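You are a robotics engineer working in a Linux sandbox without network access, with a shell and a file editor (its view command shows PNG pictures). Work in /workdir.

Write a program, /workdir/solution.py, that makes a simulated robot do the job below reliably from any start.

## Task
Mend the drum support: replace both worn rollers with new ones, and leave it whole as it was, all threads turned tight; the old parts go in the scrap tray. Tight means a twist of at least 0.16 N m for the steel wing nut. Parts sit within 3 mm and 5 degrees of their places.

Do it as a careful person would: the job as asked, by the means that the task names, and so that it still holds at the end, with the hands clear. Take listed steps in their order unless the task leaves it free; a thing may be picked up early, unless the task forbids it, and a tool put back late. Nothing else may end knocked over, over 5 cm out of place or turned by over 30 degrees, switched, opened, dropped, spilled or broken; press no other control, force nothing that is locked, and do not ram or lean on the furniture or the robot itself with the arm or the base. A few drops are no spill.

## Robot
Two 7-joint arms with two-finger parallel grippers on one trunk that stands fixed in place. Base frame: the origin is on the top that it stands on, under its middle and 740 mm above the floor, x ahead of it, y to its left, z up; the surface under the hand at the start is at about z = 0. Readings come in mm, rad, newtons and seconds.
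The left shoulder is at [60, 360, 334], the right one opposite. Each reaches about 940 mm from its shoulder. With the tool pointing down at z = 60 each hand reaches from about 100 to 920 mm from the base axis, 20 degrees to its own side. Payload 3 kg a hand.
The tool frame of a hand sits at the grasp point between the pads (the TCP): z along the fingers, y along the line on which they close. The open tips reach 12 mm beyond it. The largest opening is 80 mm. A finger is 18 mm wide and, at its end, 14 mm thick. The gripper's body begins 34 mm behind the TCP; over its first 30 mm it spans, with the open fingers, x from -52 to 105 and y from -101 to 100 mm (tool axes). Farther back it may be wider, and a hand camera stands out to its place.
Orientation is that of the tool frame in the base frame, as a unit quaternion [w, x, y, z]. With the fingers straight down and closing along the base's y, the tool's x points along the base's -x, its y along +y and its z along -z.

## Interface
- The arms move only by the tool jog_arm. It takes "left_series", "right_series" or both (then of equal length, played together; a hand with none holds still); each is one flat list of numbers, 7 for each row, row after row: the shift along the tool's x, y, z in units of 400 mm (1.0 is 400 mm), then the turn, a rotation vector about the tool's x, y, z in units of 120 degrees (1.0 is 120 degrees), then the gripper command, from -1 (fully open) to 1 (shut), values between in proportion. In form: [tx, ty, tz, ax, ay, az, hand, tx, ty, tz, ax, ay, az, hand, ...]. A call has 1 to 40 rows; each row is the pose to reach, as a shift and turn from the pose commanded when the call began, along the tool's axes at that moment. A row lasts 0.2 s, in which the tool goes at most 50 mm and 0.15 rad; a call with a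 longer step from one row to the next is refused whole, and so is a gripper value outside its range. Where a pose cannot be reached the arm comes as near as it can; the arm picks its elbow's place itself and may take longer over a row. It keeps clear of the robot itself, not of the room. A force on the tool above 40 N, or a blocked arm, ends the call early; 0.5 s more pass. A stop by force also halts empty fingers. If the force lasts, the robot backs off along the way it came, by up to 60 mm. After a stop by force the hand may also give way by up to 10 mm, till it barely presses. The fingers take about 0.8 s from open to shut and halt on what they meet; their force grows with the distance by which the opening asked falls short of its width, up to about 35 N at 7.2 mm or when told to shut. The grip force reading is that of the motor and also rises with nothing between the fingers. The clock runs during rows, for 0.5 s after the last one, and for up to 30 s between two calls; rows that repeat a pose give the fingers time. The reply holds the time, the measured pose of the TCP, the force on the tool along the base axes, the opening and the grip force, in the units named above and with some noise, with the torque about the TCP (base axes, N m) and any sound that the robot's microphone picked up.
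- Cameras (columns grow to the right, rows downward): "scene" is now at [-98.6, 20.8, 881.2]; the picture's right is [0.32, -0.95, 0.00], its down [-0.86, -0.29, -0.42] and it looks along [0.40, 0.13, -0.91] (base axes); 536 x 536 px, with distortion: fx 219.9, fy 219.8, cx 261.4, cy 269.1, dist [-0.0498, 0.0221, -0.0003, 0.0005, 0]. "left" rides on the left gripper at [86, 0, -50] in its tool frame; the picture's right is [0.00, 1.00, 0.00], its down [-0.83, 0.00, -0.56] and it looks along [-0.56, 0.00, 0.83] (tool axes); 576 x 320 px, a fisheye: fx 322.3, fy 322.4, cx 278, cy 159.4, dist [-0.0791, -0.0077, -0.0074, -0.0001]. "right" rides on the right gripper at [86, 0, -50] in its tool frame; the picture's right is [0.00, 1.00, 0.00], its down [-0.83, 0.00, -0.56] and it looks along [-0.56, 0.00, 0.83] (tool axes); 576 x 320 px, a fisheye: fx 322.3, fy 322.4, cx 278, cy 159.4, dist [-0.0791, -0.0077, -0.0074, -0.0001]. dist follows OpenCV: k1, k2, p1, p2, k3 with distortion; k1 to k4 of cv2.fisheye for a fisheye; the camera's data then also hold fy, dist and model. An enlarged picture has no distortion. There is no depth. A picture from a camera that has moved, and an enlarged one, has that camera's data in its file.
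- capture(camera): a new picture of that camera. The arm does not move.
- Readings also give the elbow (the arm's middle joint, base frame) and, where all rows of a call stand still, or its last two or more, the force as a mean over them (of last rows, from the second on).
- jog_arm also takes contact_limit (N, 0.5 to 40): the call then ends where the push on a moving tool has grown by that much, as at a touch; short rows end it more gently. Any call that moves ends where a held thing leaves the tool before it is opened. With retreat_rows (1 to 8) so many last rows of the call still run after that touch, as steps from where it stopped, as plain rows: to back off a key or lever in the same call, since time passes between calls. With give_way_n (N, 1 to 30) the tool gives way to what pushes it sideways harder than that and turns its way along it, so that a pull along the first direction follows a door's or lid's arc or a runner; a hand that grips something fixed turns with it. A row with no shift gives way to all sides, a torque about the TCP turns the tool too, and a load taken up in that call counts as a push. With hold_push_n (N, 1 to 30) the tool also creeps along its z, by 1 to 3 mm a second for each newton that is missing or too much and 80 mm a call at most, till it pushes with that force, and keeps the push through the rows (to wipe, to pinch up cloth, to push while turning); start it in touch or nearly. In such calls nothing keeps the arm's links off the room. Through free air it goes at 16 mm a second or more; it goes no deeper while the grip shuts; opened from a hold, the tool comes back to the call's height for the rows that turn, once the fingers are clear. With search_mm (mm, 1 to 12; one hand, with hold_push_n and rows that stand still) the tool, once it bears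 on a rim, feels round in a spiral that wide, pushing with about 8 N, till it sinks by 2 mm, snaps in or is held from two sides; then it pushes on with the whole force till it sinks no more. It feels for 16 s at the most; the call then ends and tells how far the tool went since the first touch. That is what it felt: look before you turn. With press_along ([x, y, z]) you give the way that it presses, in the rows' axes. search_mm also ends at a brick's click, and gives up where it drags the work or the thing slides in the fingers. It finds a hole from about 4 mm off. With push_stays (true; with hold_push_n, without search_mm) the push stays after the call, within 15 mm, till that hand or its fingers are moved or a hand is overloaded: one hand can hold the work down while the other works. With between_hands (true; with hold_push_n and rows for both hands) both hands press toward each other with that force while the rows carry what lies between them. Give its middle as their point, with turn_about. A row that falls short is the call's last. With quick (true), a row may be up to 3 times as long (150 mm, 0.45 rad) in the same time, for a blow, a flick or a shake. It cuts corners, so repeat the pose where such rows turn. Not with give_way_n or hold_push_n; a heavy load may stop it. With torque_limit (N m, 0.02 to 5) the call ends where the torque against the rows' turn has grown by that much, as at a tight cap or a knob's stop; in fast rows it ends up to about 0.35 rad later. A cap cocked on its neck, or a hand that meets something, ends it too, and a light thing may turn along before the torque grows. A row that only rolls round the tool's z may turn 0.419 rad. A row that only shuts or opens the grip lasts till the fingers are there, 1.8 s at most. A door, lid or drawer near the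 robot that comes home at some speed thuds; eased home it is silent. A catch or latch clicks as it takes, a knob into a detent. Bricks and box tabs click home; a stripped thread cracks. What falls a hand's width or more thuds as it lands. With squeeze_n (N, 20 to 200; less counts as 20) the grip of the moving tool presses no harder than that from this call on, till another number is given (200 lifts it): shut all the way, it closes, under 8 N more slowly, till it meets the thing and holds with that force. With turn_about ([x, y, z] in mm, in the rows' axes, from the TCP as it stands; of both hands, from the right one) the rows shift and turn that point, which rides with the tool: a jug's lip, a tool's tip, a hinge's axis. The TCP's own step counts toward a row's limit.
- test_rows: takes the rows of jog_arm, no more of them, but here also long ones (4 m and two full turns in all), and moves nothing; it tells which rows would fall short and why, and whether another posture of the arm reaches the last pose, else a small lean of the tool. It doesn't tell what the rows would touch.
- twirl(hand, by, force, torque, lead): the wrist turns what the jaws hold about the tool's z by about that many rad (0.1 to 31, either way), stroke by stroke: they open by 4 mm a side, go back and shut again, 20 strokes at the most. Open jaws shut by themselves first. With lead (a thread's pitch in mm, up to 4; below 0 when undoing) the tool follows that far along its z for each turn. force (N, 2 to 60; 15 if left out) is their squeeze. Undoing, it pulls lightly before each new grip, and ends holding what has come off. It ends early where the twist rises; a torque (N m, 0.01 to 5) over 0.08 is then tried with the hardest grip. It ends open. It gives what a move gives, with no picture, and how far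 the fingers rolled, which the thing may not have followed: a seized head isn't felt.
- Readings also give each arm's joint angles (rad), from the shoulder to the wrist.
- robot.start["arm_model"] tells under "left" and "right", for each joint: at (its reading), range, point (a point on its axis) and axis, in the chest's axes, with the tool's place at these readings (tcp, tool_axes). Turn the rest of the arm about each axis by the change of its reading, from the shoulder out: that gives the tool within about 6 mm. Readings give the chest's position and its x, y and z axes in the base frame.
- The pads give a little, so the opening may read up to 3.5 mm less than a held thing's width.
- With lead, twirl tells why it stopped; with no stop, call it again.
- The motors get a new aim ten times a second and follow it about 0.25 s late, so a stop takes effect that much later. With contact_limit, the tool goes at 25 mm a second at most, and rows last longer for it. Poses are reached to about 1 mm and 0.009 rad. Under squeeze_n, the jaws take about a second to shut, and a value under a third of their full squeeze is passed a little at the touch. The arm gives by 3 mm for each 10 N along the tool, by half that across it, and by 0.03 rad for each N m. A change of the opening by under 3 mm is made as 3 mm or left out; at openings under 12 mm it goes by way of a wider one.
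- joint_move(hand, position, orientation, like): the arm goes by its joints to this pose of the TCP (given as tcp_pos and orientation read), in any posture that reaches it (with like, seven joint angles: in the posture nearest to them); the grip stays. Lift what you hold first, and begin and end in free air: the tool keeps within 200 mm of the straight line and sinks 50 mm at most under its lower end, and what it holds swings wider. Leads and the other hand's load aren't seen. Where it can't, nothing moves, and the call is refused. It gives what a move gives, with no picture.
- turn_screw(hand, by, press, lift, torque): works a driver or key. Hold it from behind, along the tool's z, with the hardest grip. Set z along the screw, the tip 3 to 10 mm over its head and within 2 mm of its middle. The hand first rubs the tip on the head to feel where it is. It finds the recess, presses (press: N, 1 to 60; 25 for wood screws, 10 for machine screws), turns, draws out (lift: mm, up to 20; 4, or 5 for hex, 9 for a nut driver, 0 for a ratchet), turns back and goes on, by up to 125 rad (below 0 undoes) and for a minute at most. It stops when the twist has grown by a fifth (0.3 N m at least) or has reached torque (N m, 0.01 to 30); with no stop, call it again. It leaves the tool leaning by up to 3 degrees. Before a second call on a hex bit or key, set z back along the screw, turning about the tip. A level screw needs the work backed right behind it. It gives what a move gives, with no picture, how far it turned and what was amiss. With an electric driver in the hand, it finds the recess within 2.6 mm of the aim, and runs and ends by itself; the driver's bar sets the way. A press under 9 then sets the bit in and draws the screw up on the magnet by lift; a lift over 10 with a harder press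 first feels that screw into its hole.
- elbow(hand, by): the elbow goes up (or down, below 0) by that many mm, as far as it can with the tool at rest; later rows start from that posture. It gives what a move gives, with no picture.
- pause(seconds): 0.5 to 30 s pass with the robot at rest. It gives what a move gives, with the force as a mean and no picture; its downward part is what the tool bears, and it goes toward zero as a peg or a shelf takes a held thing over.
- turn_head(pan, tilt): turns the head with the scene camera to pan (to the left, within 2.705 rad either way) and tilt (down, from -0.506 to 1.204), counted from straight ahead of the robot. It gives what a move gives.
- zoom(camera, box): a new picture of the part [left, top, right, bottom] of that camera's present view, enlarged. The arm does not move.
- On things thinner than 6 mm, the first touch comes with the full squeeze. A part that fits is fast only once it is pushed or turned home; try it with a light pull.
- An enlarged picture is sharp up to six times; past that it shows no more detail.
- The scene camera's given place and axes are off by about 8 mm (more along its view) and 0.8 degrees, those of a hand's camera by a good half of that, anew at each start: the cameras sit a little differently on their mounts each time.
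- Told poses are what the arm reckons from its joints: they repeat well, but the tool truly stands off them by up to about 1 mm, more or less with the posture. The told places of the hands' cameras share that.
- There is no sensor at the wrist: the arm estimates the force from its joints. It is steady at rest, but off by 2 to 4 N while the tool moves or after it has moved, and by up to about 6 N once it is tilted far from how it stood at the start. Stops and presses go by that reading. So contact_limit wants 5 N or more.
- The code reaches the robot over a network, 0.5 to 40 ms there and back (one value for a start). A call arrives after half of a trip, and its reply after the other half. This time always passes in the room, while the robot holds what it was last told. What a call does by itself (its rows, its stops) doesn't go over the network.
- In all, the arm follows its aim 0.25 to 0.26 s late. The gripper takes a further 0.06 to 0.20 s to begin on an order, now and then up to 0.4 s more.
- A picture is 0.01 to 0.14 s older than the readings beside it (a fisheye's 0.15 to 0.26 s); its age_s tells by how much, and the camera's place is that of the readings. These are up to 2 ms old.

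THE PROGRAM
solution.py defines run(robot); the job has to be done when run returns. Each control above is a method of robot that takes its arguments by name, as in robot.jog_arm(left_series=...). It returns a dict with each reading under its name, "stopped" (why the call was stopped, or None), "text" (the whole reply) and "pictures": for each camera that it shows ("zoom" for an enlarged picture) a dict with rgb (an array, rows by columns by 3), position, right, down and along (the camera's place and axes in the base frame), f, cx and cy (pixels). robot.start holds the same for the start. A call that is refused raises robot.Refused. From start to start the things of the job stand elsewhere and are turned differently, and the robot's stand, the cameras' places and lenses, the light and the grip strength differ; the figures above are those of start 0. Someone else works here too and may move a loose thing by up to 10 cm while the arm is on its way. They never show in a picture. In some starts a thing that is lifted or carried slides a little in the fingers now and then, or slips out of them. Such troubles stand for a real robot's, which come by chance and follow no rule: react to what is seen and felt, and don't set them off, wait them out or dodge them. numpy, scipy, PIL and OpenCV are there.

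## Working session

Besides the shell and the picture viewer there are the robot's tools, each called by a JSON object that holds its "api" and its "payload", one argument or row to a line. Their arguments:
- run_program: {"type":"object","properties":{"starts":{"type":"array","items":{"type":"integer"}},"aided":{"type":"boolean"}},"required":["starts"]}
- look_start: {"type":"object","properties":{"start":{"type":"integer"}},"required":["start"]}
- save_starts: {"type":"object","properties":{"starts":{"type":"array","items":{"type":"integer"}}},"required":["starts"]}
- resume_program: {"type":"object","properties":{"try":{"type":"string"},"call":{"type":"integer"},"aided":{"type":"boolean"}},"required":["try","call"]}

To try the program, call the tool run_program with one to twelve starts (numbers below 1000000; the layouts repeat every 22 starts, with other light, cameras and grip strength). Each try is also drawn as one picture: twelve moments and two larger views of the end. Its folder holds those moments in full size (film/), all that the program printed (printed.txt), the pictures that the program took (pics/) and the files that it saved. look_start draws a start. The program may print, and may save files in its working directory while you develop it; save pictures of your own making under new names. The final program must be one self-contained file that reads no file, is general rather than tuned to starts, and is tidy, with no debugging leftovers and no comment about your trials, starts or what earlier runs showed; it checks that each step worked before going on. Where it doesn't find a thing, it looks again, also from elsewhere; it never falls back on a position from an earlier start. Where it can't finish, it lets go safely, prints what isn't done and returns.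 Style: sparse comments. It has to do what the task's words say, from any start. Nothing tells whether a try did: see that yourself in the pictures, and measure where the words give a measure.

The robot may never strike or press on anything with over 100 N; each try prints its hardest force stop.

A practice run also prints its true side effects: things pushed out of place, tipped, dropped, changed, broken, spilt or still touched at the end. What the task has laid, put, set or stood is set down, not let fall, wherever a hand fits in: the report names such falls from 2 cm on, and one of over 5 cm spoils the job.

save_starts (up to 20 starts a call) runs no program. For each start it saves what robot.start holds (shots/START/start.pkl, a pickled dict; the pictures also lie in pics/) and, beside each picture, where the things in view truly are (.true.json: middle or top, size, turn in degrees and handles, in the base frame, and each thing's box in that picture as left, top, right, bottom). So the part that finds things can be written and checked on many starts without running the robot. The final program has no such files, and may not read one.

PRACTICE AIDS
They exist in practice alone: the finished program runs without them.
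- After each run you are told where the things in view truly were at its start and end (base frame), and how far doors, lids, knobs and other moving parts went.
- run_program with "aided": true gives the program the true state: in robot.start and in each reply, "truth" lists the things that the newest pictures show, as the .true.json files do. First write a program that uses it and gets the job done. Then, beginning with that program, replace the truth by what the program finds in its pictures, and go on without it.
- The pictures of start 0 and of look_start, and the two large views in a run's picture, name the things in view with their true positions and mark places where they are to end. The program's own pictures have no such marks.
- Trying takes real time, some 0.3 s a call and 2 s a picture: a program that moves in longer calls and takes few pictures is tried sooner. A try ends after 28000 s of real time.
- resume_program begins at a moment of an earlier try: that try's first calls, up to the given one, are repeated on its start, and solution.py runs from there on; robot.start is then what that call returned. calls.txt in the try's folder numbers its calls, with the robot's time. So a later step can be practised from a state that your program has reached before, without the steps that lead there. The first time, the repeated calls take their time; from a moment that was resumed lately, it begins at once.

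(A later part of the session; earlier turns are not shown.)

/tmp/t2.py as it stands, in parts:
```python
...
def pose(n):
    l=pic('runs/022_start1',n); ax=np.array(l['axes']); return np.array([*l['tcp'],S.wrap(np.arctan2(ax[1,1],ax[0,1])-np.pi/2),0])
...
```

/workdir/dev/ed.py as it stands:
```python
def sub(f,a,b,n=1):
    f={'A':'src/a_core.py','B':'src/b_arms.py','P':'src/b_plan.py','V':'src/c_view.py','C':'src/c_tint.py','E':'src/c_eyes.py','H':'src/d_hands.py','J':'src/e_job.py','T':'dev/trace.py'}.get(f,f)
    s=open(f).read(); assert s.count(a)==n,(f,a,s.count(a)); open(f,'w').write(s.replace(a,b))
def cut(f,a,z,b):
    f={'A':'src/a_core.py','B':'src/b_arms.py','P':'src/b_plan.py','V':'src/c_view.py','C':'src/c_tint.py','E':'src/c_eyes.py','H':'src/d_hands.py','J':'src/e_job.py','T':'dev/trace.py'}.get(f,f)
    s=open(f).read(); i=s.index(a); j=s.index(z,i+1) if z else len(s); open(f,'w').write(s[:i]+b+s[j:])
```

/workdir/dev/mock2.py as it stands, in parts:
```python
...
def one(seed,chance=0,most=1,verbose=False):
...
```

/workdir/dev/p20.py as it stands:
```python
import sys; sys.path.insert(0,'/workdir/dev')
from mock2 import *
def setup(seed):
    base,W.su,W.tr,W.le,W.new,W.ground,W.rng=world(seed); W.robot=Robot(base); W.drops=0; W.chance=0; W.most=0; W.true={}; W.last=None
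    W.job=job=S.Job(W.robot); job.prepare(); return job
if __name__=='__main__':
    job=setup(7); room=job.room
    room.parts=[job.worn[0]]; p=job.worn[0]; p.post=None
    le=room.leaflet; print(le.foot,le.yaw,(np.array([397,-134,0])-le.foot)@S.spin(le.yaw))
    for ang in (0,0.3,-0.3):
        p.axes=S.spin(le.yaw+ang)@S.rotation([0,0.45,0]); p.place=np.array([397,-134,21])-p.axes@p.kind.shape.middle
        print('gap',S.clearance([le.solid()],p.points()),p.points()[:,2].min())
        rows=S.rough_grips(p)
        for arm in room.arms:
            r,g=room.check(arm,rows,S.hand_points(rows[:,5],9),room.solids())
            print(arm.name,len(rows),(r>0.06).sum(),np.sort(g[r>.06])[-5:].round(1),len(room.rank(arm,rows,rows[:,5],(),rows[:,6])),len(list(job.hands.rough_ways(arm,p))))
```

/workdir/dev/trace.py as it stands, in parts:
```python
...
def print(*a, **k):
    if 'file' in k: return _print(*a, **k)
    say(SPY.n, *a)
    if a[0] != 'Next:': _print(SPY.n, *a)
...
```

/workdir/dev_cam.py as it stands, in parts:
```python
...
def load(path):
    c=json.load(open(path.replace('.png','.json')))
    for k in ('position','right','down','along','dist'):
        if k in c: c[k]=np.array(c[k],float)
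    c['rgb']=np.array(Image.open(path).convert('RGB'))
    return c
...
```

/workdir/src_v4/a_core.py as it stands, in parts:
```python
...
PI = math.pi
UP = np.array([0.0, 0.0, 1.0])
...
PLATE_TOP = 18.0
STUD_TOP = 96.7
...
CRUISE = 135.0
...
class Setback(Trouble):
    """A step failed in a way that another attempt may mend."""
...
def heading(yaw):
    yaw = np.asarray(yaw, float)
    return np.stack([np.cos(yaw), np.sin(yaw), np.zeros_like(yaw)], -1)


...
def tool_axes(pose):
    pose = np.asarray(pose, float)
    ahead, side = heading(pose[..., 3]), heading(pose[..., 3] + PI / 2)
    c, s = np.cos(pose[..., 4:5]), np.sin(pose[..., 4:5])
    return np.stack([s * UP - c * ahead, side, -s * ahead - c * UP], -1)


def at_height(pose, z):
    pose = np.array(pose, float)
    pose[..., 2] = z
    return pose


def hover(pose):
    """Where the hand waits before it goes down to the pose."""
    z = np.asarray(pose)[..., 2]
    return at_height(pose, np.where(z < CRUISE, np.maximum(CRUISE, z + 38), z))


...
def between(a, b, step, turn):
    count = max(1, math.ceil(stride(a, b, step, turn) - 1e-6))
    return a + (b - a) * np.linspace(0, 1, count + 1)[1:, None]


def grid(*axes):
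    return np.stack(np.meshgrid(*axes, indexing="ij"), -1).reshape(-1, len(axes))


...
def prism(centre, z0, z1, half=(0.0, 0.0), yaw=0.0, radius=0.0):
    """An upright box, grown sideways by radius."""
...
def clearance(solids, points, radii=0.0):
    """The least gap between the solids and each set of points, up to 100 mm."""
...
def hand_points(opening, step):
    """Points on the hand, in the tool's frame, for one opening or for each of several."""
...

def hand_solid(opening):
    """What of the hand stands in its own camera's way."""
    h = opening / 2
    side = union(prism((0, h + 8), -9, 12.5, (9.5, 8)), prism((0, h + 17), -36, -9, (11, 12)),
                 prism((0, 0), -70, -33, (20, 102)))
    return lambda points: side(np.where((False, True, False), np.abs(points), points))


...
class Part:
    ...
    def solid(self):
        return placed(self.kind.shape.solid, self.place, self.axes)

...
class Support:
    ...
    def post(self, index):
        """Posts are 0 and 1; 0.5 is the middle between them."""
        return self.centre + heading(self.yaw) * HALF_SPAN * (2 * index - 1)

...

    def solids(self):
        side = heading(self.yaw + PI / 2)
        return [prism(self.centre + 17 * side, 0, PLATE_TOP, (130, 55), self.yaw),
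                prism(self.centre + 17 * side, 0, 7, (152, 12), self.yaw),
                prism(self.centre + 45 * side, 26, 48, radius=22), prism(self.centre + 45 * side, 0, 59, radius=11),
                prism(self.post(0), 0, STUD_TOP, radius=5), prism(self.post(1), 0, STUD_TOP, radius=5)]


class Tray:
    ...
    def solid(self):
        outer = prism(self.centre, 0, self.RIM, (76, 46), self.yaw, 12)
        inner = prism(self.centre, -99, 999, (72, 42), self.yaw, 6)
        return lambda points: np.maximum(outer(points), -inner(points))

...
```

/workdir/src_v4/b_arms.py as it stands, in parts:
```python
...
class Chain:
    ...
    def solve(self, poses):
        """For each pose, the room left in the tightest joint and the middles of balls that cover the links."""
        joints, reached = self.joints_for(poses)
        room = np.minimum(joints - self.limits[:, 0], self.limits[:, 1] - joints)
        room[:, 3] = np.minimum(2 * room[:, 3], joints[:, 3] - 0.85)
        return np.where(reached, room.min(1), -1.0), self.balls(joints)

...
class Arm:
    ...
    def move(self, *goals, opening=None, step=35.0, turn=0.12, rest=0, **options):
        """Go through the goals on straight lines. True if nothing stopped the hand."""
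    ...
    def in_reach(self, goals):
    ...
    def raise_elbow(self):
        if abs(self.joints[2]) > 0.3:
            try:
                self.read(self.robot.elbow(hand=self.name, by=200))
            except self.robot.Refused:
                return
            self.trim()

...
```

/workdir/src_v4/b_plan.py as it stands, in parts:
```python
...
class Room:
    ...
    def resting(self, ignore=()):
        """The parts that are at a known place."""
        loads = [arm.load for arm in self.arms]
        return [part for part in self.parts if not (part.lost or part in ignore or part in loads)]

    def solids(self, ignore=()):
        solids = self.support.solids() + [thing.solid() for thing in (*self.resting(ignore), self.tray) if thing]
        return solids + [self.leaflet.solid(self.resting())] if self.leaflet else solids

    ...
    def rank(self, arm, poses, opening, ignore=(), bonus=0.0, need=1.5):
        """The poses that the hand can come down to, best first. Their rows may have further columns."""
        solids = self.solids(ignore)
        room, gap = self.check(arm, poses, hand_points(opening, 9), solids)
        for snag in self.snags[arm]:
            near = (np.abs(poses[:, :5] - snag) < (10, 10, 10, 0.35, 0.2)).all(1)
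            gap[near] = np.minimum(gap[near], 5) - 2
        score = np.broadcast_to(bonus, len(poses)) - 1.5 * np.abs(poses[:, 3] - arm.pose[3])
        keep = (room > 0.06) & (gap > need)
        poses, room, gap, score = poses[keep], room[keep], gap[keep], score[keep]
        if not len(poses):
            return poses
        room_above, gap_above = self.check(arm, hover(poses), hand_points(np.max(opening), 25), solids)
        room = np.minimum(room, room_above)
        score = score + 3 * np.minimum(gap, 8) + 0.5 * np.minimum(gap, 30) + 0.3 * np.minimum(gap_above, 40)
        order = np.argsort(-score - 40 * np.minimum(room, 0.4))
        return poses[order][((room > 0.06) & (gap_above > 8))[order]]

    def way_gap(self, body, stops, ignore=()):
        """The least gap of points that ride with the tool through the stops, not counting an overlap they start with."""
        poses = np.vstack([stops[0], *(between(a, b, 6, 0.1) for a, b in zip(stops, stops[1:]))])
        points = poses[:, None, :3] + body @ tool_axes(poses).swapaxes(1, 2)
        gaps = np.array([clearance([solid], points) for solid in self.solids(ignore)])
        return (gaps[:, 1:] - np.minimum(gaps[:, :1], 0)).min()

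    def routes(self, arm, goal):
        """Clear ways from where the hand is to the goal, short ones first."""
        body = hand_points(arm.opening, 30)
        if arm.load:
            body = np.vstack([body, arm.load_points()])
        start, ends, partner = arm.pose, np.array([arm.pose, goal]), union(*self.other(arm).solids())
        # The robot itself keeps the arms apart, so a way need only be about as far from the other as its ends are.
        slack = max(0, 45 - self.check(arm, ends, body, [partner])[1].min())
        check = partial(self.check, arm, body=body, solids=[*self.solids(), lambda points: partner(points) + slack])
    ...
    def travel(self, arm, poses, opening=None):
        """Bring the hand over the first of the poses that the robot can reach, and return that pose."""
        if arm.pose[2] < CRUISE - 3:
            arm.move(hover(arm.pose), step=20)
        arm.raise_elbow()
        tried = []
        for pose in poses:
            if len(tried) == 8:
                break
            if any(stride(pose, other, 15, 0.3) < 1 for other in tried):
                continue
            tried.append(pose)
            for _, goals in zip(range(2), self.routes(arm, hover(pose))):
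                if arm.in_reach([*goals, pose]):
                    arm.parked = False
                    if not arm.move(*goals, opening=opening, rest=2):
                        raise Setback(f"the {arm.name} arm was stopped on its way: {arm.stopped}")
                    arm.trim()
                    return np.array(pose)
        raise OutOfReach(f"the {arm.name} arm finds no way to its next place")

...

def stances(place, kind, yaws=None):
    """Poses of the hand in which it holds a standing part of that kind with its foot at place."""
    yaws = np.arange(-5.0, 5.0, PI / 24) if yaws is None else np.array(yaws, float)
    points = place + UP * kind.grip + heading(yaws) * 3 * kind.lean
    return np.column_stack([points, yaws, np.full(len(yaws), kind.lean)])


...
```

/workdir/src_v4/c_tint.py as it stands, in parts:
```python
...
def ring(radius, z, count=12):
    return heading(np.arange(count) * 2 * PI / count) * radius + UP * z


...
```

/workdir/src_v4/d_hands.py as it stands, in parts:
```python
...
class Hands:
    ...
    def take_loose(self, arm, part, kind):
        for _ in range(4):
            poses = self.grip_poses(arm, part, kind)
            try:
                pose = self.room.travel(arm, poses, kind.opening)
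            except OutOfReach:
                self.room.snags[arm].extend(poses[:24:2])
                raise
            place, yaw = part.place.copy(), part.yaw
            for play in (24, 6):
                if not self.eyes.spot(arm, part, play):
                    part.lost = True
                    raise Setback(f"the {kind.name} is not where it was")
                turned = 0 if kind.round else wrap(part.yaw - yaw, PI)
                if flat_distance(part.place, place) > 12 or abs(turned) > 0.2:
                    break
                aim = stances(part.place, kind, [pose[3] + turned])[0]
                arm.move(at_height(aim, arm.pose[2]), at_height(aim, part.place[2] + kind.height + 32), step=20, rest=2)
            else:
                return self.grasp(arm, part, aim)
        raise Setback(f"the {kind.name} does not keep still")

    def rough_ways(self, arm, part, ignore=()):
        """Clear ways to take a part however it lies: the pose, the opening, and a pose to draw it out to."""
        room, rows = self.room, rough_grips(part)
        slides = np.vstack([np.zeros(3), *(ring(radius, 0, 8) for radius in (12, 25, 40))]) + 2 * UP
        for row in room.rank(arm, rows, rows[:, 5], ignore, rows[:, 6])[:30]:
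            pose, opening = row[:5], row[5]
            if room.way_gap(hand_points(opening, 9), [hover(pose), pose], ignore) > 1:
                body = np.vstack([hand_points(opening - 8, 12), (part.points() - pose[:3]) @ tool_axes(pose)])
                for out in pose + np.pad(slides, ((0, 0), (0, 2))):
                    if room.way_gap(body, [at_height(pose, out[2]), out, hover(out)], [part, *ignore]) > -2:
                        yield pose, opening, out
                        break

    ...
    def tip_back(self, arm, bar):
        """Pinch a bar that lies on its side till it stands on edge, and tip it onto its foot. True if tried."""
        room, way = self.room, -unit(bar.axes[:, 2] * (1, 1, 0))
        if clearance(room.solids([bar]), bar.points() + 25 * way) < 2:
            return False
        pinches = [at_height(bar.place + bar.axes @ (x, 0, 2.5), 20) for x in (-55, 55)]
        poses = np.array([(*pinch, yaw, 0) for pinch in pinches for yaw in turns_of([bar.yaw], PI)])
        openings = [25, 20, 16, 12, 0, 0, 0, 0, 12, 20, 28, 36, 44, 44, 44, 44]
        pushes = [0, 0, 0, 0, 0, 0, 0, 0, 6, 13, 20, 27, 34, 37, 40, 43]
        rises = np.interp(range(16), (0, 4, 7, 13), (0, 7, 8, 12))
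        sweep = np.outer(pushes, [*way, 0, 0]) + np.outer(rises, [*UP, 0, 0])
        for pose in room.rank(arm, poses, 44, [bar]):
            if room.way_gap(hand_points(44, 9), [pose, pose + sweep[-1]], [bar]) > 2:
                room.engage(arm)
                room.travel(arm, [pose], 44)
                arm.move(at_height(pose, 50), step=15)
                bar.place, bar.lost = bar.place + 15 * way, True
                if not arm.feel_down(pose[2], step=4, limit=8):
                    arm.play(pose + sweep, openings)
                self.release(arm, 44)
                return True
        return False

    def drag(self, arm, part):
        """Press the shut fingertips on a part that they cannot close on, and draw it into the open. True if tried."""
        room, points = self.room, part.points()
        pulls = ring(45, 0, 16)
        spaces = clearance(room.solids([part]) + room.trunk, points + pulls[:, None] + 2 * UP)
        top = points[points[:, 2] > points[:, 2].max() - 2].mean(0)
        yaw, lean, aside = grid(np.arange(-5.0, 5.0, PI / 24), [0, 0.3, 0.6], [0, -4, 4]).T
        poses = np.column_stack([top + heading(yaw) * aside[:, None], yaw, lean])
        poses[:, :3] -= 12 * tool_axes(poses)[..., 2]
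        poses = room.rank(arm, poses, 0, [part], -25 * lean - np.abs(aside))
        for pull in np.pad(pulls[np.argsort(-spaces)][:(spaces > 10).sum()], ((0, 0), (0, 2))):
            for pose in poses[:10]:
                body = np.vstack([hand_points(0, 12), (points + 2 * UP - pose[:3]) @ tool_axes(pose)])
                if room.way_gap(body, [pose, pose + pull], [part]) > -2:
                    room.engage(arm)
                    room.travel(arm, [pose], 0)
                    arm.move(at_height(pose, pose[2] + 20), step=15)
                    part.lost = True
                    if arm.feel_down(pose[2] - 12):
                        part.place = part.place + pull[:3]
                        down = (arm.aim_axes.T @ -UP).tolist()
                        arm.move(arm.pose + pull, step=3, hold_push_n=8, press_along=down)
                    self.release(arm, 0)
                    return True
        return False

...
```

```bash
cd /workdir; ls runs | tail -3; diff -rq src src_v3; cp -r src src_v4; cat dev/mock2.py; cat dev/p21.py; cat dev/rep.py
```

```text
049_start42
049_start43
050_start26
Files src/a_core.py and src_v3/a_core.py differ
Files src/b_plan.py and src_v3/b_plan.py differ
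Files src/c_eyes.py and src_v3/c_eyes.py differ
Files src/c_tint.py and src_v3/c_tint.py differ
Files src/c_view.py and src_v3/c_view.py differ
Files src/d_hands.py and src_v3/d_hands.py differ
Files src/e_job.py and src_v3/e_job.py differ
"""Planner-only runs: python dev/mock2.py first count [drop chance] ; seeds <22 are the real layouts."""
import sys,os,json,pickle,time,math,io,contextlib,traceback,collections
os.environ['OMP_NUM_THREADS']=os.environ['OPENBLAS_NUM_THREADS']='1'
sys.path.insert(0,'/workdir/dev')
import numpy as np, types
from scipy.spatial.transform import Rotation as Rot
S=types.ModuleType('S')
src=''.join(open(f'/workdir/src/{n}.py').read() for n in ['a_core','b_arms','b_plan','c_view','c_tint','c_eyes','d_hands','e_job'])
open('/tmp/solm.py','w').write(src); exec(compile(src,'/tmp/solm.py','exec'),S.__dict__)
UP=S.UP
def real(n):
    T=json.load(open(f'/workdir/shots/{n}/pics/000_scene.true.json'))['things']
    g=lambda name:[(np.array((t.get('centre') or t.get('top'))[:2]+[0.]),math.radians(t['yaw'])) for t in T if t['name']==name]
    return dict(support=g('tie bar')[0],tray=g('drum scrap')[0],leaflet=g('drum support leaflet')[0],new=[x[0] for x in g('new roller')])
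_G={}
def hull(n):
    if n not in _G:
        st=pickle.load(open(f'/workdir/shots/{n}/start.pkl','rb')); v=S.View(st['pictures']['scene']); v.table=S.table_colour(v.rgb); _G[n]=S.table_top([v])
    return _G[n].copy()
def world(seed):
    rng=np.random.default_rng(seed); seed=seed%22 if seed>=1100 else seed; base=seed if seed<22 else int(rng.choice([0,1,4,6,12,14,21,17])); L=real(base); ground=hull(base)
    def make(L):
        c,y=L['leaflet']
        return S.Support(*L['support']),S.Tray(*L['tray']),S.Leaflet(c-96.5*S.heading(y+np.pi/2),y)
    if seed>=22:
        c0,y0=L['support']
        for _ in range(5000):
            c,y=c0+np.r_[rng.normal(size=2)*15,0],y0+rng.normal()*0.05
            def moved(p,o): return c+S.spin(y-o['support'][1])@(p-o['support'][0])+np.r_[rng.normal(size=2)*25,0]
            o=[real(rng.integers(22)) for _ in range(4)]
            L=dict(support=(c,y),tray=(moved(o[0]['tray'][0],o[0]),y+rng.normal()*0.4),leaflet=(moved(o[1]['leaflet'][0],o[1]),y+rng.normal()*0.18),new=[moved(o[2]['new'][0],o[2]),moved(o[3]['new'][1],o[3])])
            if base in(12,21) or rng.random()<.15:
                L['tray']=(c-rng.uniform(230,330)*S.heading(y+rng.normal()*.3),y+rng.normal()*.4); L['new']=[c+rng.uniform(130,380)*S.heading(rng.uniform(-3.2,3.2)) for _ in 'ab']
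            su,tr,le=make(L); tp=tr.centre+S.Tray.SHAPE.points@S.spin(tr.yaw).T; rp=[p+S.ring(29,15) for p in L['new']]; sp=su.centre+(S.outline(130,55,10)+(0,17,0))@S.spin(su.yaw).T
            cl=S.clearance; trunk=S.trunk_solids()
            edge=lambda P:min(ground[S.flat_distance(ground,p).argmin(),3]-S.flat_distance(ground,p).min() for p in P[::3])
            if cl([le.solid()],sp)>30 and cl(su.solids()+[le.solid()]+trunk,tp)>30 and all(cl(su.solids()+[le.solid(),S.prism(tr.centre,0,40,(88,58),tr.yaw)]+trunk,r)>30 for r in rp) and np.linalg.norm(L['new'][0]-L['new'][1])>100 and edge(tp)>20 and all(edge(r)>30 for r in rp) and max(np.linalg.norm(p) for p in L['new']+[tr.centre])<800: break
    su,tr,le=make(L)
    things=su.solids()+[S.prism(tr.centre,0,40,(88,58),tr.yaw),le.solid()]+[S.prism(p,0,30,radius=29) for p in L['new']]+S.trunk_solids()
    ground[:,2]=np.clip(S.clearance(things,(ground[:,:3]*(1,1,0)+3*UP)[:,None])-8,0,ground[:,3])
    return base,su,tr,le,L['new'],ground,rng
class Robot:
    class Refused(Exception): pass
    def __init__(s,n):
        s.start=pickle.load(open(f'/workdir/shots/{n}/start.pkl','rb')); s.st={}; s.calls=0
        for h in ('left','right'):
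            a=S.Arm(s,h); s.st[h]=dict(p=a.tcp,R=a.axes,w=80,hold=0,yaw=a.pose[3],chain=a.chain,q=a.joints)
    def reply(s,text=''):
        s.calls+=1; r=dict(stopped=None,text=text)
        for h,a in s.st.items():
            q=Rot.from_matrix(a['R']).as_quat(); r.update({h+'_tcp_pos':a['p'].copy(),h+'_orientation':[q[3],*q[:3]],h+'_gripper_width':a['w'],h+'_joint angles':a['q']})
        return r
    def elbow(s,**k): return s.reply()
    test_rows=elbow
    def jog_arm(s,**k):
        h='left' if 'left_series' in k else 'right'; a=s.st[h]; rows=np.array(k[h+'_series']).reshape(-1,7); assert len(rows)<=40
        p0,R0=a['p'].copy(),a['R'].copy()
        for r in rows:
            p=p0+R0@r[:3]*400; R=R0@Rot.from_rotvec(r[3:6]*2*np.pi/3).as_matrix(); w=40*(1-r[6])
            rv=Rot.from_matrix(a['R'].T@R).as_rotvec(); assert np.linalg.norm(p-a['p'])<=50 and (np.linalg.norm(rv)<=.15 or (abs(rv[2])<.419 and np.linalg.norm(rv[:2])<.02)),(p-a['p'],rv)
            a['yaw']+=S.wrap(math.atan2(R[1,1],R[0,1])-math.pi/2-a['yaw']); a['p'],a['R']=p,R; a['w']=max(w,a['hold'])
        q,ok=a['chain'].joints_for(np.array([[*a['p'],a['yaw'],math.asin(a['R'][2,0])]])); a['q']=q[0]
        return s.reply('' if ok[0] else 'out of reach')
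W=types.SimpleNamespace()
class Cams:
    def __init__(s,*a): s.first={None:None}; s.errors={}
    def capture(s,arm): return types.SimpleNamespace(arm=arm)
    def zoom(s,arm,*a): return types.SimpleNamespace(arm=arm)
S.Cameras=Cams; E=S.Eyes; H=S.Hands
def chart(s):
    r=s.room; r.ground,r.support,r.tray,r.leaflet=W.ground,W.su,W.tr,W.le; s.rollers=W.new; return []
E.chart=chart; E.align=lambda s,su:None
E.overview=lambda s:[s.room.park(a) for a in s.room.arms]
S.locate=lambda *a:(1,W.su.centre,W.su.yaw)
S.calibrate=lambda sights,su:(W.su,np.zeros(6),1)
types.SimpleNamespace
class V:
    def __init__(s,arm): s.arm=arm
    def corrected(s,e): return s
Cams.capture=lambda s,arm:V(arm); Cams.zoom=lambda s,arm,*a:V(arm)
S.match=lambda *a,**k:[(1,S.spin(W.su.yaw),None)]
E.spot_tray=E.is_bare=E.spot=lambda *a:True
E.held=lambda *a:None
S.fit_edges=lambda *a,**k:(0,1); S.tinted=lambda *a:1
def settle(part):
    """The nearest stable way of lying on the table."""
    k=part.kind; a=part.axes; tilt=math.degrees(math.acos(np.clip(a[2,2],-1,1)))
    if k is S.BAR: goal=0 if tilt<88 else 126
    elif k is S.NUT: goal=0 if tilt<50 else 90 if 80<tilt<100 else 127
    else: goal=0 if min(tilt,180-tilt)<45 else 90
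    if k is S.BAR: axes=S.spin(part.yaw)@S.rotation([math.radians(goal)*np.sign(a[2,1] or 1),0,0])
    else: axes=S.spin(math.atan2(a[1,2],a[0,2])+np.pi/2 if goal else part.yaw)@S.rotation([math.radians(goal),0,0])
    c=part.centre; part.axes=axes; part.place=c-axes@k.shape.middle; part.place[2]-=part.points()[:,2].min()
def examine(s,views,part,centre,*a):
    p=S.copy.copy(W.true.pop(part,part))
    if p.post is None and p.points()[:,2].min()<10: settle(p)
    return 2,p.axes,p.place
E.examine=examine
E.guesses=lambda s,views,part:[W.true.get(part,part).centre]
def close_on(s,arm,part,pose,width,play):
    W.robot.st[arm.name]['hold']=width if play==2.5 else arm.opening-10; part.done=False
    arm.move(S.at_height(arm.pose,pose[2])); arm.grip(0)
H.close_on=close_on
def lower(arm,z): arm.move(S.at_height(arm.pose,z)); return 0
H.lower=staticmethod(lower)
_tip=H.tip_back
def tip(s,arm,bar):
    r=_tip(s,arm,bar)
    if r: bar.stand(bar.centre*(1,1,0),bar.yaw)
    return r
H.tip_back=tip
_turn=H.turn_nut
H.turn_nut=lambda s,arm,yaw,**k:_turn(s,arm,yaw,**k) and arm.load.place[2]>S.NUT.seat
_play=S.Arm.play
def play(s,poses,openings,**k):
    poses=np.array(poses,float); part=s.load; rng=W.rng
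    if part and W.drops<W.most and not k and (poses[-1,2]>s.pose[2]+15 or np.linalg.norm(poses[-1,:2]-s.pose[:2])>60) and rng.random()<W.chance:
        W.drops+=1; n=rng.integers(len(poses))+1; _play(s,poses[:n],0); room=W.job.room; kind=part.kind
        for i in range(2000):
            p=S.Part(kind,s.tcp*(1,1,0)+np.r_[rng.normal(size=2)*rng.choice([15,50,110]),0],rng.uniform(-3.2,3.2) if kind is not S.BAR else s.pose[3]+rng.normal()*.4)
            p.axes=p.axes@S.rotation([math.radians(rng.choice([0,0,126] if kind is S.BAR else [0,90,127] if kind is S.NUT else [0,0,90])),0,0]); settle(p)
            g=W.ground[S.flat_distance(W.ground,p.centre).argmin()]
            if S.clearance(room.solids([part])+room.trunk,p.points())>0 and g[3]>30 and not room.tray.holds(p.centre): break
        W.true[part]=p; W.last=(kind.name,np.round(p.centre).tolist(),round(math.degrees(math.acos(p.axes[2,2]))))
        print('DROP',*W.last); W.robot.st[s.name]['hold']=0
        return _play(s,poses[n-1:n],0)
    return _play(s,poses,openings,**k)
S.Arm.play=play
def one(seed,chance=0,most=1,verbose=False):
    base,W.su,W.tr,W.le,W.new,W.ground,W.rng=world(seed); W.robot=Robot(base); W.drops=0; W.chance=chance; W.most=most; W.true={}; W.last=None
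    o=io.StringIO(); t=time.process_time(); res='OK'
    with contextlib.redirect_stdout(sys.stdout if verbose else o):
        W.job=job=S.Job(W.robot)
        try: job.work(); job.withdraw()
        except S.Trouble as e: res='FAIL '+str(e)
        except Exception: res='CRASH '+traceback.format_exc()[-600:]
    L=[l for l in o.getvalue().split('\n') if l.startswith(('Setback','While')) and 'slipped' not in l]
    return f"{seed} base {base} {res} calls {W.robot.calls} {time.process_time()-t:.0f}s {job.worker and job.worker.name} {W.last or ''} {dict(collections.Counter(L)) or ''}"
if __name__=='__main__':
    a,n=int(sys.argv[1]),int(sys.argv[2]); ch=float(sys.argv[3]) if len(sys.argv)>3 else 0
    if n==1: print(one(a,ch,verbose=True)); print(W.su.centre,W.su.yaw,W.tr.centre,W.tr.yaw,W.le.foot,W.le.yaw,W.new)
    else:
        import multiprocessing as mp, functools
        with mp.Pool(2) as P:
            for r in P.imap(functools.partial(one,chance=ch),range(a,a+n)): print(r,flush=True)
"""Parts that have come to rest against something: is there a plan to take them?"""
import sys; sys.path.insert(0,'/workdir/dev')
from p20 import *
def true_leaflet(le):
    back=S.heading(le.yaw+np.pi/2); front=UP*math.sin(le.SLOPE)-back*math.cos(le.SLOPE)
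    box=S.prism(le.foot+back*le.DEPTH/2,0,le.HEIGHT,(le.WIDTH/2,le.DEPTH/2),le.yaw)
    return lambda p:np.maximum(box(p),(p-le.foot)@front)
def study(seed,n=int(os.environ.get('N',8))):
    with contextlib.redirect_stdout(io.StringIO()): job=setup(seed)
    room,rng,out=job.room,np.random.default_rng(seed),[]
    allparts=room.parts
    for kind in (S.NUT,S.SLEEVE,S.WORN,S.BAR):
        mounted=[p for p in allparts if p.post is not None and p.kind.seat<kind.seat]
        things=dict(leaflet=[true_leaflet(room.leaflet)],tray=[S.prism(room.tray.centre,0,35,(76,46),room.tray.yaw,12)],support=room.support.solids()+[m.solid() for m in mounted],trunk=room.trunk)
        count=0
        while count<(n if kind is not S.BAR else n//2):
            p=S.Part(kind,room.support.centre+S.heading(rng.uniform(-3.2,3.2))*rng.uniform(60,300),rng.uniform(-3.2,3.2))
            tilt=rng.choice([0,0,126] if kind is S.BAR else [0,90,127] if kind is S.NUT else [0,90])
            p.axes=p.axes@S.rotation([math.radians(tilt),0,0]); settle(p)
            gaps=lambda:{k:float(S.clearance(v,p.points())) for k,v in things.items()}
            if min(gaps().values())<2: continue
            d=S.heading(rng.uniform(-3.2,3.2)); run=0
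            while run<(300 if kind.round else 80) and min(gaps().values())>0.6:
                s=max(min(gaps().values())*0.8,0.5); p.place+=d*s; run+=s
            g=gaps(); hit=min(g,key=g.get)
            if g[hit]>0.6 or W.ground[S.flat_distance(W.ground,p.centre).argmin(),3]<20: continue
            count+=1
            err=np.r_[rng.normal(size=2)*4,0] if hit in('leaflet','trunk') else np.r_[rng.normal(size=2)*1,0]
            p.place+=err; room.parts=mounted+[p]; H=job.hands
            how='plain' if any(H.can_take(a,p,k) for a in room.arms for k in (S.upright(kind),kind)) else 'rough' if any(next(H.rough_ways(a,p),None) for a in room.arms) else 'strip' if mounted and any(next(H.rough_ways(a,p,mounted),None) for a in room.arms) else 'NONE'
            if how=='NONE' and not kind.lean:
                pl=p.place.copy()
                try: how='drag' if any(H.drag(a,p) for a in room.arms) else how
                except S.OutOfReach: how='dragfail'
                p.lost=False; p.place=pl
            rel=(p.centre-room.leaflet.foot)@S.spin(room.leaflet.yaw) if hit=='leaflet' else (p.centre-room.support.centre)@S.spin(room.support.yaw) if hit=='support' else (p.centre-room.tray.centre)@S.spin(room.tray.yaw) if hit=='tray' else p.centre
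            out.append((seed,kind.name,int(tilt),hit,how,np.round(rel[:2]).tolist(),p.place,p.axes))
    return out
if __name__=='__main__':
    import multiprocessing as mp
    with mp.Pool(2) as P: R=sum(P.map(study,[int(a) for a in sys.argv[1:]],1),[])
    pickle.dump(R,open('/tmp/contact.pkl','wb'))
    C=collections.defaultdict(collections.Counter)
    for r in R: C[r[3],r[1]][r[4]]+=1
    for k in sorted(C): print(k,dict(C[k]))
    for r in R:
        if r[4]=='NONE': print(r[:6])
import sys,json,re,glob,os,numpy as np
def report(run,verbose=False):
    T=open(run+'/trace.txt').read().split('\n'); out=[]; lows={}
    def low(k,v): lows[k]=min(lows.get(k,9),v)
    for t in T:
        w=t.split()
        if not w: continue
        if w[0]=='spot' and w[2]=='True': low('spot',float(w[3]))
        elif w[0]=='held': low('held',float(w[2]))
        elif w[0]=='tray' and w[2]=='True': low('tray',float(w[3]))
        elif w[0]=='whole' and w[2]=='True': low('whole',float(w[3]))
        elif w[0]=='calibrate': low('cal',float(w[-1]))
        elif w[0]=='lower':
            if abs(float(w[2]))>2.0: out.append(t)
        elif w[0]=='tight':
            if not 80.4<float(w[-1])<81.3: out.append(t)
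        elif w[0] in('locate','closed','nut','torque') or 'Next:' in t and not re.search('find|stand',t) or 'it sank' in t or 'is mended' in t: pass
        elif w[0]=='examine' and not verbose: pass
        else: out.append(t)
    moved=[]
    if os.path.exists(run+'/log.json'):
        first={}
        for l in json.load(open(run+'/log.json')):
            for t in l['truth'] or []:
                if t['name'] in('scrap tray','drum support leaflet','idler pulley') and 'centre' in t:
                    c=np.array(t['centre']); f=first.setdefault(t['name'],c)
                    if np.linalg.norm(c-f)>2.5: moved.append((l['n'],t['name'],(c-f).tolist())); first[t['name']]=c
    print('==',run,lows,'MOVED '+str(moved) if moved else '')
    for t in out: print('   ',t.strip()[:170])
if __name__=='__main__':
    for p in sys.argv[1:]:
        if p!='-v':
            for run in sorted(glob.glob(f'runs/{p}*'),key=lambda r:(r[:8],int(r.split('start')[1]))): report(run,'-v' in sys.argv)
```

```bash
cd /workdir; sed -n 186,224p runs/049_start38/trace.txt; sed -n 786,800p runs/049_start38/calls.txt; python - <<'EOF'
import json
L=json.load(open('runs/049_start38/log.json'))
for e in L:
    if 730<e['n']<830 and e['truth']:
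        t=[(x['name'],x.get('centre'),x.get('yaw'),x.get('tilt'),x.get('size')) for x in e['truth'] if x['name'] in('scrap tray','steel wing nut')]
        print(e['n'],e['arm'],e['tcp'],e['width'],t)
EOF
```

```text
  held 683 0.53 [1.1, 0.1, 0.4] [409.2, 245.2, 131.8] tilt 0 err [1.2, 1.2, -0.2] true tilt 0
  lower 685 0.6
  torque 0.12 0.01 stopped in row 17 
  tight at 736 80.91
736 Next: fit the wing nut
740 Setback: the hand met something on its way down to the wing nut
741 Next: find the wing nut
  examine 752 3 [477.0, 405.0, 10.0] credit 1.01 [471.0, 406.0, 10.0] tilt 1
  examine 752 2 [456.0, 288.0, 10.0] credit 0.75 [449.0, 276.0, 22.0] tilt 44
  examine 752 3 [413.0, 296.0, 28.0] credit 0.67 [416.0, 297.0, 28.0] tilt 80
  examine 752 2 [378.0, 233.0, 56.0] credit 0.6 [389.0, 243.0, 50.0] tilt 99
  examine 752 2 [440.0, 277.0, 10.0] credit 0.82 [443.0, 283.0, 24.0] tilt 128
  examine 752 2 [417.0, 272.0, 28.0] credit 1.15 [400.0, 255.0, 29.0] tilt 51
  examine 761 3 [471.0, 406.0, 10.0] credit 2.07 [471.0, 407.0, 11.0] tilt 1
  inspect 761 True [471.2, 406.8, 11.0] tilt 0 err [1.2, 1.8, -0.0] true tilt 0 post None
761 Next: fit the wing nut
765 Setback: the hand met something on its way down to the wing nut
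766 Next: find the wing nut
  examine 775 3 [467.0, 400.0, 10.0] credit 1.09 [472.0, 407.0, 9.0] tilt 1
  examine 775 2 [374.0, 187.0, 28.0] credit 0.53 [367.0, 178.0, 40.0] tilt 92
  examine 775 2 [461.0, 288.0, 10.0] credit 0.66 [451.0, 284.0, 12.0] tilt 49
  examine 775 2 [388.0, 187.0, 28.0] credit 0.63 [400.0, 179.0, 41.0] tilt 40
  examine 775 2 [364.0, 176.0, 28.0] credit 0.34 [376.0, 158.0, 32.0] tilt 51
  examine 775 2 [282.0, 173.0, 28.0] credit 0.65 [281.0, 189.0, 32.0] tilt 48
  examine 775 2 [353.0, 166.0, 28.0] credit 0.29 [370.0, 152.0, 28.0] tilt 66
  examine 788 3 [472.0, 407.0, 9.0] credit 1.99 [471.0, 407.0, 11.0] tilt 0
  inspect 788 True [471.4, 406.7, 11.0] tilt 0 err [1.4, 1.7, -0.0] true tilt 0 post None
788 Next: fit the wing nut
  closed 794 left [478.5, 408.55, 16.12, 0.25, 0.3] 22.6
  NOT BARE 800
  NOT BARE 804
  NOT BARE 808
  NOT BARE 812
  NOT BARE 816
  lower 825 3.5
  examine 838 3 [184.0, -48.0, 11.0] credit 1.58 [183.0, -48.0, 11.0] tilt 0
  inspect 838 True [183.0, -47.5, 11.0] tilt 0 err [2.0, 0.5, -0.0] true tilt 0 post None
838 Next: fit the wing nut
  spot 842 True 0.58 0.62 [182.7, -47.8, 11.0] tilt 0 err [1.7, 0.2, -0.0] true tilt 0
786 1403.5 s test_rows
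787 1408.4 s jog_arm
788 1408.4 s zoom
789 1419.4 s elbow
790 1419.4 s test_rows
791 1422.1 s jog_arm
792 1423.9 s jog_arm
793 1426.0 s jog_arm
794 1431.5 s jog_arm
795 1432.5 s jog_arm
796 1434.6 s jog_arm
797 1435.6 s elbow
798 1435.6 s test_rows
799 1440.3 s jog_arm
800 1440.3 s capture
744 left [426.9, 401.6, 199.7] 79.9 [('steel wing nut', [407.0, 244.0, 92.0], 44.0, 0, [43.0, 22.0, 22.0]), ('steel wing nut', [470.0, 405.0, 11.0], -143.0, 0, [43.0, 22.0, 22.0]), ('scrap tray', [483.0, 479.0, 18.0], -168.0, 0, [170.0, 110.0, 35.0])]
747 left [500.4, 441.5, 200.0] 79.9 [('steel wing nut', [407.0, 244.0, 92.0], 44.0, 0, [43.0, 22.0, 22.0]), ('steel wing nut', [470.0, 405.0, 11.0], -143.0, 0, [43.0, 22.0, 22.0]), ('scrap tray', [483.0, 479.0, 18.0], -168.0, 0, [170.0, 110.0, 35.0])]
752 left [476.0, 362.0, 200.2] 79.9 [('steel wing nut', [407.0, 244.0, 92.0], 44.0, 0, [43.0, 22.0, 22.0]), ('steel wing nut', [470.0, 405.0, 11.0], -143.0, 0, [43.0, 22.0, 22.0]), ('scrap tray', [483.0, 479.0, 18.0], -168.0, 0, [170.0, 110.0, 35.0])]
755 left [471.0, 406.3, 135.1] 79.9 [('steel wing nut', [407.0, 244.0, 92.0], 44.0, 0, [43.0, 22.0, 22.0]), ('steel wing nut', [470.0, 405.0, 11.0], -143.0, 0, [43.0, 22.0, 22.0]), ('scrap tray', [483.0, 479.0, 18.0], -168.0, 0, [170.0, 110.0, 35.0])]
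758 left [471.3, 406.0, 134.7] 79.9 [('steel wing nut', [407.0, 244.0, 92.0], 44.0, 0, [43.0, 22.0, 22.0]), ('steel wing nut', [470.0, 405.0, 11.0], -143.0, 0, [43.0, 22.0, 22.0]), ('scrap tray', [483.0, 479.0, 18.0], -168.0, 0, [170.0, 110.0, 35.0])]
761 left [486.2, 380.6, 134.9] 79.9 [('steel wing nut', [407.0, 244.0, 92.0], 44.0, 0, [43.0, 22.0, 22.0]), ('steel wing nut', [470.0, 405.0, 11.0], -143.0, 0, [43.0, 22.0, 22.0]), ('scrap tray', [483.0, 479.0, 18.0], -168.0, 0, [170.0, 110.0, 35.0])]
769 left [516.1, 411.3, 200.3] 79.9 [('steel wing nut', [407.0, 244.0, 92.0], 44.0, 0, [43.0, 22.0, 22.0]), ('steel wing nut', [470.0, 405.0, 11.0], -143.0, 0, [43.0, 22.0, 22.0]), ('scrap tray', [483.0, 479.0, 18.0], -168.0, 0, [170.0, 110.0, 35.0])]
772 left [435.6, 435.1, 199.9] 79.9 [('steel wing nut', [407.0, 244.0, 92.0], 44.0, 0, [43.0, 22.0, 22.0]), ('steel wing nut', [470.0, 405.0, 11.0], -143.0, 0, [43.0, 22.0, 22.0]), ('scrap tray', [483.0, 479.0, 18.0], -168.0, 0, [170.0, 110.0, 35.0])]
775 left [458.2, 363.6, 199.9] 79.9 [('steel wing nut', [407.0, 244.0, 92.0], 44.0, 0, [43.0, 22.0, 22.0]), ('steel wing nut', [470.0, 405.0, 11.0], -143.0, 0, [43.0, 22.0, 22.0]), ('scrap tray', [483.0, 479.0, 18.0], -168.0, 0, [170.0, 110.0, 35.0])]
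779 left [471.5, 406.9, 135.4] 79.9 [('steel wing nut', [407.0, 244.0, 92.0], 44.0, 0, [43.0, 22.0, 22.0]), ('steel wing nut', [470.0, 405.0, 11.0], -143.0, 0, [43.0, 22.0, 22.0]), ('scrap tray', [483.0, 479.0, 18.0], -168.0, 0, [170.0, 110.0, 35.0])]
784 left [472.2, 406.6, 135.0] 79.9 [('steel wing nut', [407.0, 244.0, 92.0], 44.0, 0, [43.0, 22.0, 22.0]), ('steel wing nut', [470.0, 405.0, 11.0], -143.0, 0, [43.0, 22.0, 22.0]), ('scrap tray', [483.0, 479.0, 18.0], -168.0, 0, [170.0, 110.0, 35.0])]
788 left [453.0, 383.4, 134.9] 79.9 [('steel wing nut', [407.0, 244.0, 92.0], 44.0, 0, [43.0, 22.0, 22.0]), ('steel wing nut', [470.0, 405.0, 11.0], -143.0, 0, [43.0, 22.0, 22.0]), ('scrap tray', [483.0, 479.0, 18.0], -168.0, 0, [170.0, 110.0, 35.0])]
800 left [516.7, 329.2, 134.6] 22.3 [('steel wing nut', [407.0, 244.0, 92.0], 44.0, 0, [43.0, 22.0, 22.0]), ('steel wing nut', [519.0, 338.0, 127.0], 87.0, 2, [43.0, 22.0, 22.0]), ('scrap tray', [563.0, 284.0, 129.0], 65.0, 5, [170.0, 110.0, 35.0])]
804 left [548.6, 330.2, 134.1] 22.3 [('steel wing nut', [407.0, 244.0, 92.0], 44.0, 0, [43.0, 22.0, 22.0]), ('steel wing nut', [551.0, 339.0, 127.0], 87.0, 2, [43.0, 22.0, 22.0]), ('scrap tray', [595.0, 285.0, 128.0], 65.0, 5, [170.0, 110.0, 35.0])]
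808 left [171.0, -22.3, 134.5] 22.3 [('steel wing nut', [407.0, 244.0, 92.0], 44.0, 0, [43.0, 22.0, 22.0]), ('steel wing nut', [165.0, -14.0, 127.0], 140.0, 2, [43.0, 22.0, 22.0]), ('scrap tray', [235.0, -12.0, 129.0], 117.0, 5, [170.0, 110.0, 35.0])]
812 left [542.7, 299.0, 135.3] 22.3 [('steel wing nut', [407.0, 244.0, 92.0], 44.0, 0, [43.0, 22.0, 22.0]), ('steel wing nut', [534.0, 304.0, 128.0], 162.0, 1, [43.0, 22.0, 22.0]), ('scrap tray', [598.0, 332.0, 129.0], 140.0, 6, [170.0, 110.0, 35.0])]
816 left [269.8, -84.2, 133.3] 22.3 [('steel wing nut', [407.0, 244.0, 92.0], 44.0, 0, [43.0, 22.0, 22.0]), ('steel wing nut', [261.0, -79.0, 126.0], 162.0, 1, [43.0, 22.0, 22.0]), ('scrap tray', [324.0, -51.0, 127.0], 140.0, 5, [170.0, 110.0, 35.0])]
```

```bash
cd /workdir; PYTHONPATH=dev python - <<'EOF'
from ed import *
# --- what lies between the jaws
sub('A','''def hand_solid(opening):''','''def jaw_points(opening):
    """Points in the space that the jaws close on, in the same way."""
    points = grid([-8, 8], np.linspace(-0.5, 0.5, 17), [0, 11])
    return points * (1, 0, 1) + np.multiply.outer(opening, points * (0, 1, 0))


def hand_solid(opening):''')
sub('A','''    def solids(self):
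        side = heading(self.yaw + PI / 2)
        return [prism(self.centre + 17 * side, 0, PLATE_TOP, (130, 55), self.yaw),
                prism(self.centre + 17 * side, 0, 7, (152, 12), self.yaw),
                prism(self.centre + 45 * side, 26, 48, radius=22), prism(self.centre + 45 * side, 0, 59, radius=11),
                prism(self.post(0), 0, STUD_TOP, radius=5), prism(self.post(1), 0, STUD_TOP, radius=5)]
''','''    def solids(self, posts=True):
        side = heading(self.yaw + PI / 2)
        return [prism(self.centre + 17 * side, 0, PLATE_TOP, (130, 55), self.yaw),
                prism(self.centre + 17 * side, 0, 7, (152, 12), self.yaw),
                prism(self.centre + 45 * side, 26, 48, radius=22), prism(self.centre + 45 * side, 0, 59, radius=11),
                *(prism(self.post(i), 0, STUD_TOP, radius=5) for i in (0, 1) if posts)]
''')
sub('P','''    def solids(self, ignore=()):
        solids = self.support.solids() + [thing.solid() for thing in (*self.resting(ignore), self.tray) if thing]
''','''    def solids(self, ignore=(), posts=True):
        solids = self.support.solids(posts) + [thing.solid() for thing in (*self.resting(ignore), self.tray) if thing]
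''')
sub('P','''        keep = (room > 0.06) & (gap > need)
''','''        pinched = poses[:, None, :3] + jaw_points(opening) @ tool_axes(poses).swapaxes(1, 2)
        keep = (room > 0.06) & (gap > need) & (clearance(self.solids(ignore, posts=False), pinched) > -1)
''')
# --- reach along slides, and a way up
cut('P','    def way_gap(','    def routes(','''    def way_clear(self, arm, body, stops, ignore=(), need=-2.0):
        """Whether points that ride with the tool get through the stops, and the hand can go up from the last one.

        An overlap that the points start with does not count.
        """
        poses = np.vstack([stops[0], *(between(a, b, 6, 0.1) for a, b in zip(stops, stops[1:]))])
        points = poses[:, None, :3] + body @ tool_axes(poses).swapaxes(1, 2)
        gaps = np.array([clearance([solid], points) for solid in self.solids(ignore)])
        if (gaps[:, 1:] - np.minimum(gaps[:, :1], 0)).min() <= need:
            return False
        return arm.chain.solve(np.array([*stops[1:], hover(stops[-1])]))[0].min() > 0.05

    def rise(self, arm):
        """Take the hand up from among the things, after a side step if the arm cannot go straight up."""
        if arm.pose[2] >= CRUISE - 3:
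            return
        start, body = arm.pose, hand_points(arm.opening, 12)
        if not arm.in_reach([hover(start)]):
            for via in start + side_steps(20, 40, 60, 90):
                if self.way_clear(arm, body, [start, via, hover(via)]) and arm.in_reach([via, hover(via)]):
                    arm.move(via, step=5, contact_limit=10)
                    break
        arm.move(hover(arm.pose), step=10)

''')
sub('P','''        if arm.pose[2] < CRUISE - 3:
            arm.move(hover(arm.pose), step=20)
        arm.raise_elbow()
''','''        self.rise(arm)
        arm.raise_elbow()
''')
sub('P','''def stances(place, kind, yaws=None):''','''def side_steps(*lengths, count=8):
    """Level shifts of a pose, all round."""
    return np.pad(np.vstack([ring(length, 0, count) for length in lengths]), ((0, 0), (0, 2)))


def stances(place, kind, yaws=None):''')
sub('H','''        slides = np.vstack([np.zeros(3), *(ring(radius, 0, 8) for radius in (12, 25, 40))]) + 2 * UP
''','''        slides = at_height(np.vstack([np.zeros(5), side_steps(12, 25, 40)]), 2)
''')
sub('H','''            if room.way_gap(hand_points(opening, 9), [hover(pose), pose], ignore) > 1:
''','''            if room.way_clear(arm, hand_points(opening, 9), [hover(pose), pose], ignore, need=1):
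''')
sub('H','''                for out in pose + np.pad(slides, ((0, 0), (0, 2))):
                    if room.way_gap(body, [at_height(pose, out[2]), out, hover(out)], [part, *ignore]) > -2:
''','''                for out in pose + slides:
                    if room.way_clear(arm, body, [at_height(pose, out[2]), out, hover(out)], [part, *ignore]):
''')
sub('H','''            if room.way_gap(hand_points(44, 9), [pose, pose + sweep[-1]], [bar]) > 2:
''','''            if room.way_clear(arm, hand_points(44, 9), [pose, pose + sweep[-1]], [bar], need=2):
''')
sub('H','''        pulls = ring(45, 0, 16)
        spaces = clearance(room.solids([part]) + room.trunk, points + pulls[:, None] + 2 * UP)
''','''        pulls = side_steps(45, 28, count=16)
        spaces = clearance(room.solids([part]) + room.trunk, points + pulls[:, None, :3] + 2 * UP)
''')
sub('H','''        for pull in np.pad(pulls[np.argsort(-spaces)][:(spaces > 10).sum()], ((0, 0), (0, 2))):
''','''        for pull in pulls[np.argsort(-spaces)][:(spaces > 10).sum()]:
''')
sub('H','''                if room.way_gap(body, [pose, pose + pull], [part]) > -2:
''','''                if room.way_clear(arm, body, [pose, pose + pull], [part]):
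''')
sub('H','''        if arm.pose[2] < CRUISE - 3:
            arm.move(hover(arm.pose), step=10)

''','''        self.room.rise(arm)

''')
sub('H','''                    part.lost = True
                    raise Setback(f"the {kind.name} is not where it was")
''','''                    part.lost = True
                    self.room.snags[arm].append(pose)
                    raise Setback(f"the {kind.name} is not where it was")
''')
EOF
grep -n "def ring" -A5 src/*.py; grep -rn "way_gap" src dev | head; cat dev/p20.py | head -30
```

```text
src/a_core.py:244:def rings(radii, heights):
src/a_core.py-245-    return [heading(np.linspace(0, 2 * PI, 61)) * radius + UP * z for radius in radii for z in heights]
src/a_core.py-246-
src/a_core.py-247-
src/a_core.py-248-def rectangles(x, y, heights, rounding=0.01):
src/a_core.py-249-    angles = (np.arange(4)[:, None] + np.linspace(0.001, 0.999, 5)).ravel()[np.r_[:20, 0]] * PI / 2
--
src/c_tint.py:70:def ring(radius, z, count=12):
src/c_tint.py-71-    return heading(np.arange(count) * 2 * PI / count) * radius + UP * z
src/c_tint.py-72-
src/c_tint.py-73-
src/c_tint.py-74-def outline(x, y, z):
src/c_tint.py-75-    return np.vstack([grid(np.linspace(-x, x, 9)[1:-1], [-y, y], [z]), grid([-x, x], np.linspace(-y, y, 7)[1:-1], [z])])
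import sys; sys.path.insert(0,'/workdir/dev')
from mock2 import *
def setup(seed):
    base,W.su,W.tr,W.le,W.new,W.ground,W.rng=world(seed); W.robot=Robot(base); W.drops=0; W.chance=0; W.most=0; W.true={}; W.last=None
    W.job=job=S.Job(W.robot); job.prepare(); return job
if __name__=='__main__':
    job=setup(7); room=job.room
    room.parts=[job.worn[0]]; p=job.worn[0]; p.post=None
    le=room.leaflet; print(le.foot,le.yaw,(np.array([397,-134,0])-le.foot)@S.spin(le.yaw))
    for ang in (0,0.3,-0.3):
        p.axes=S.spin(le.yaw+ang)@S.rotation([0,0.45,0]); p.place=np.array([397,-134,21])-p.axes@p.kind.shape.middle
        print('gap',S.clearance([le.solid()],p.points()),p.points()[:,2].min())
        rows=S.rough_grips(p)
        for arm in room.arms:
            r,g=room.check(arm,rows,S.hand_points(rows[:,5],9),room.solids())
            print(arm.name,len(rows),(r>0.06).sum(),np.sort(g[r>.06])[-5:].round(1),len(room.rank(arm,rows,rows[:,5],(),rows[:,6])),len(list(job.hands.rough_ways(arm,p))))
```

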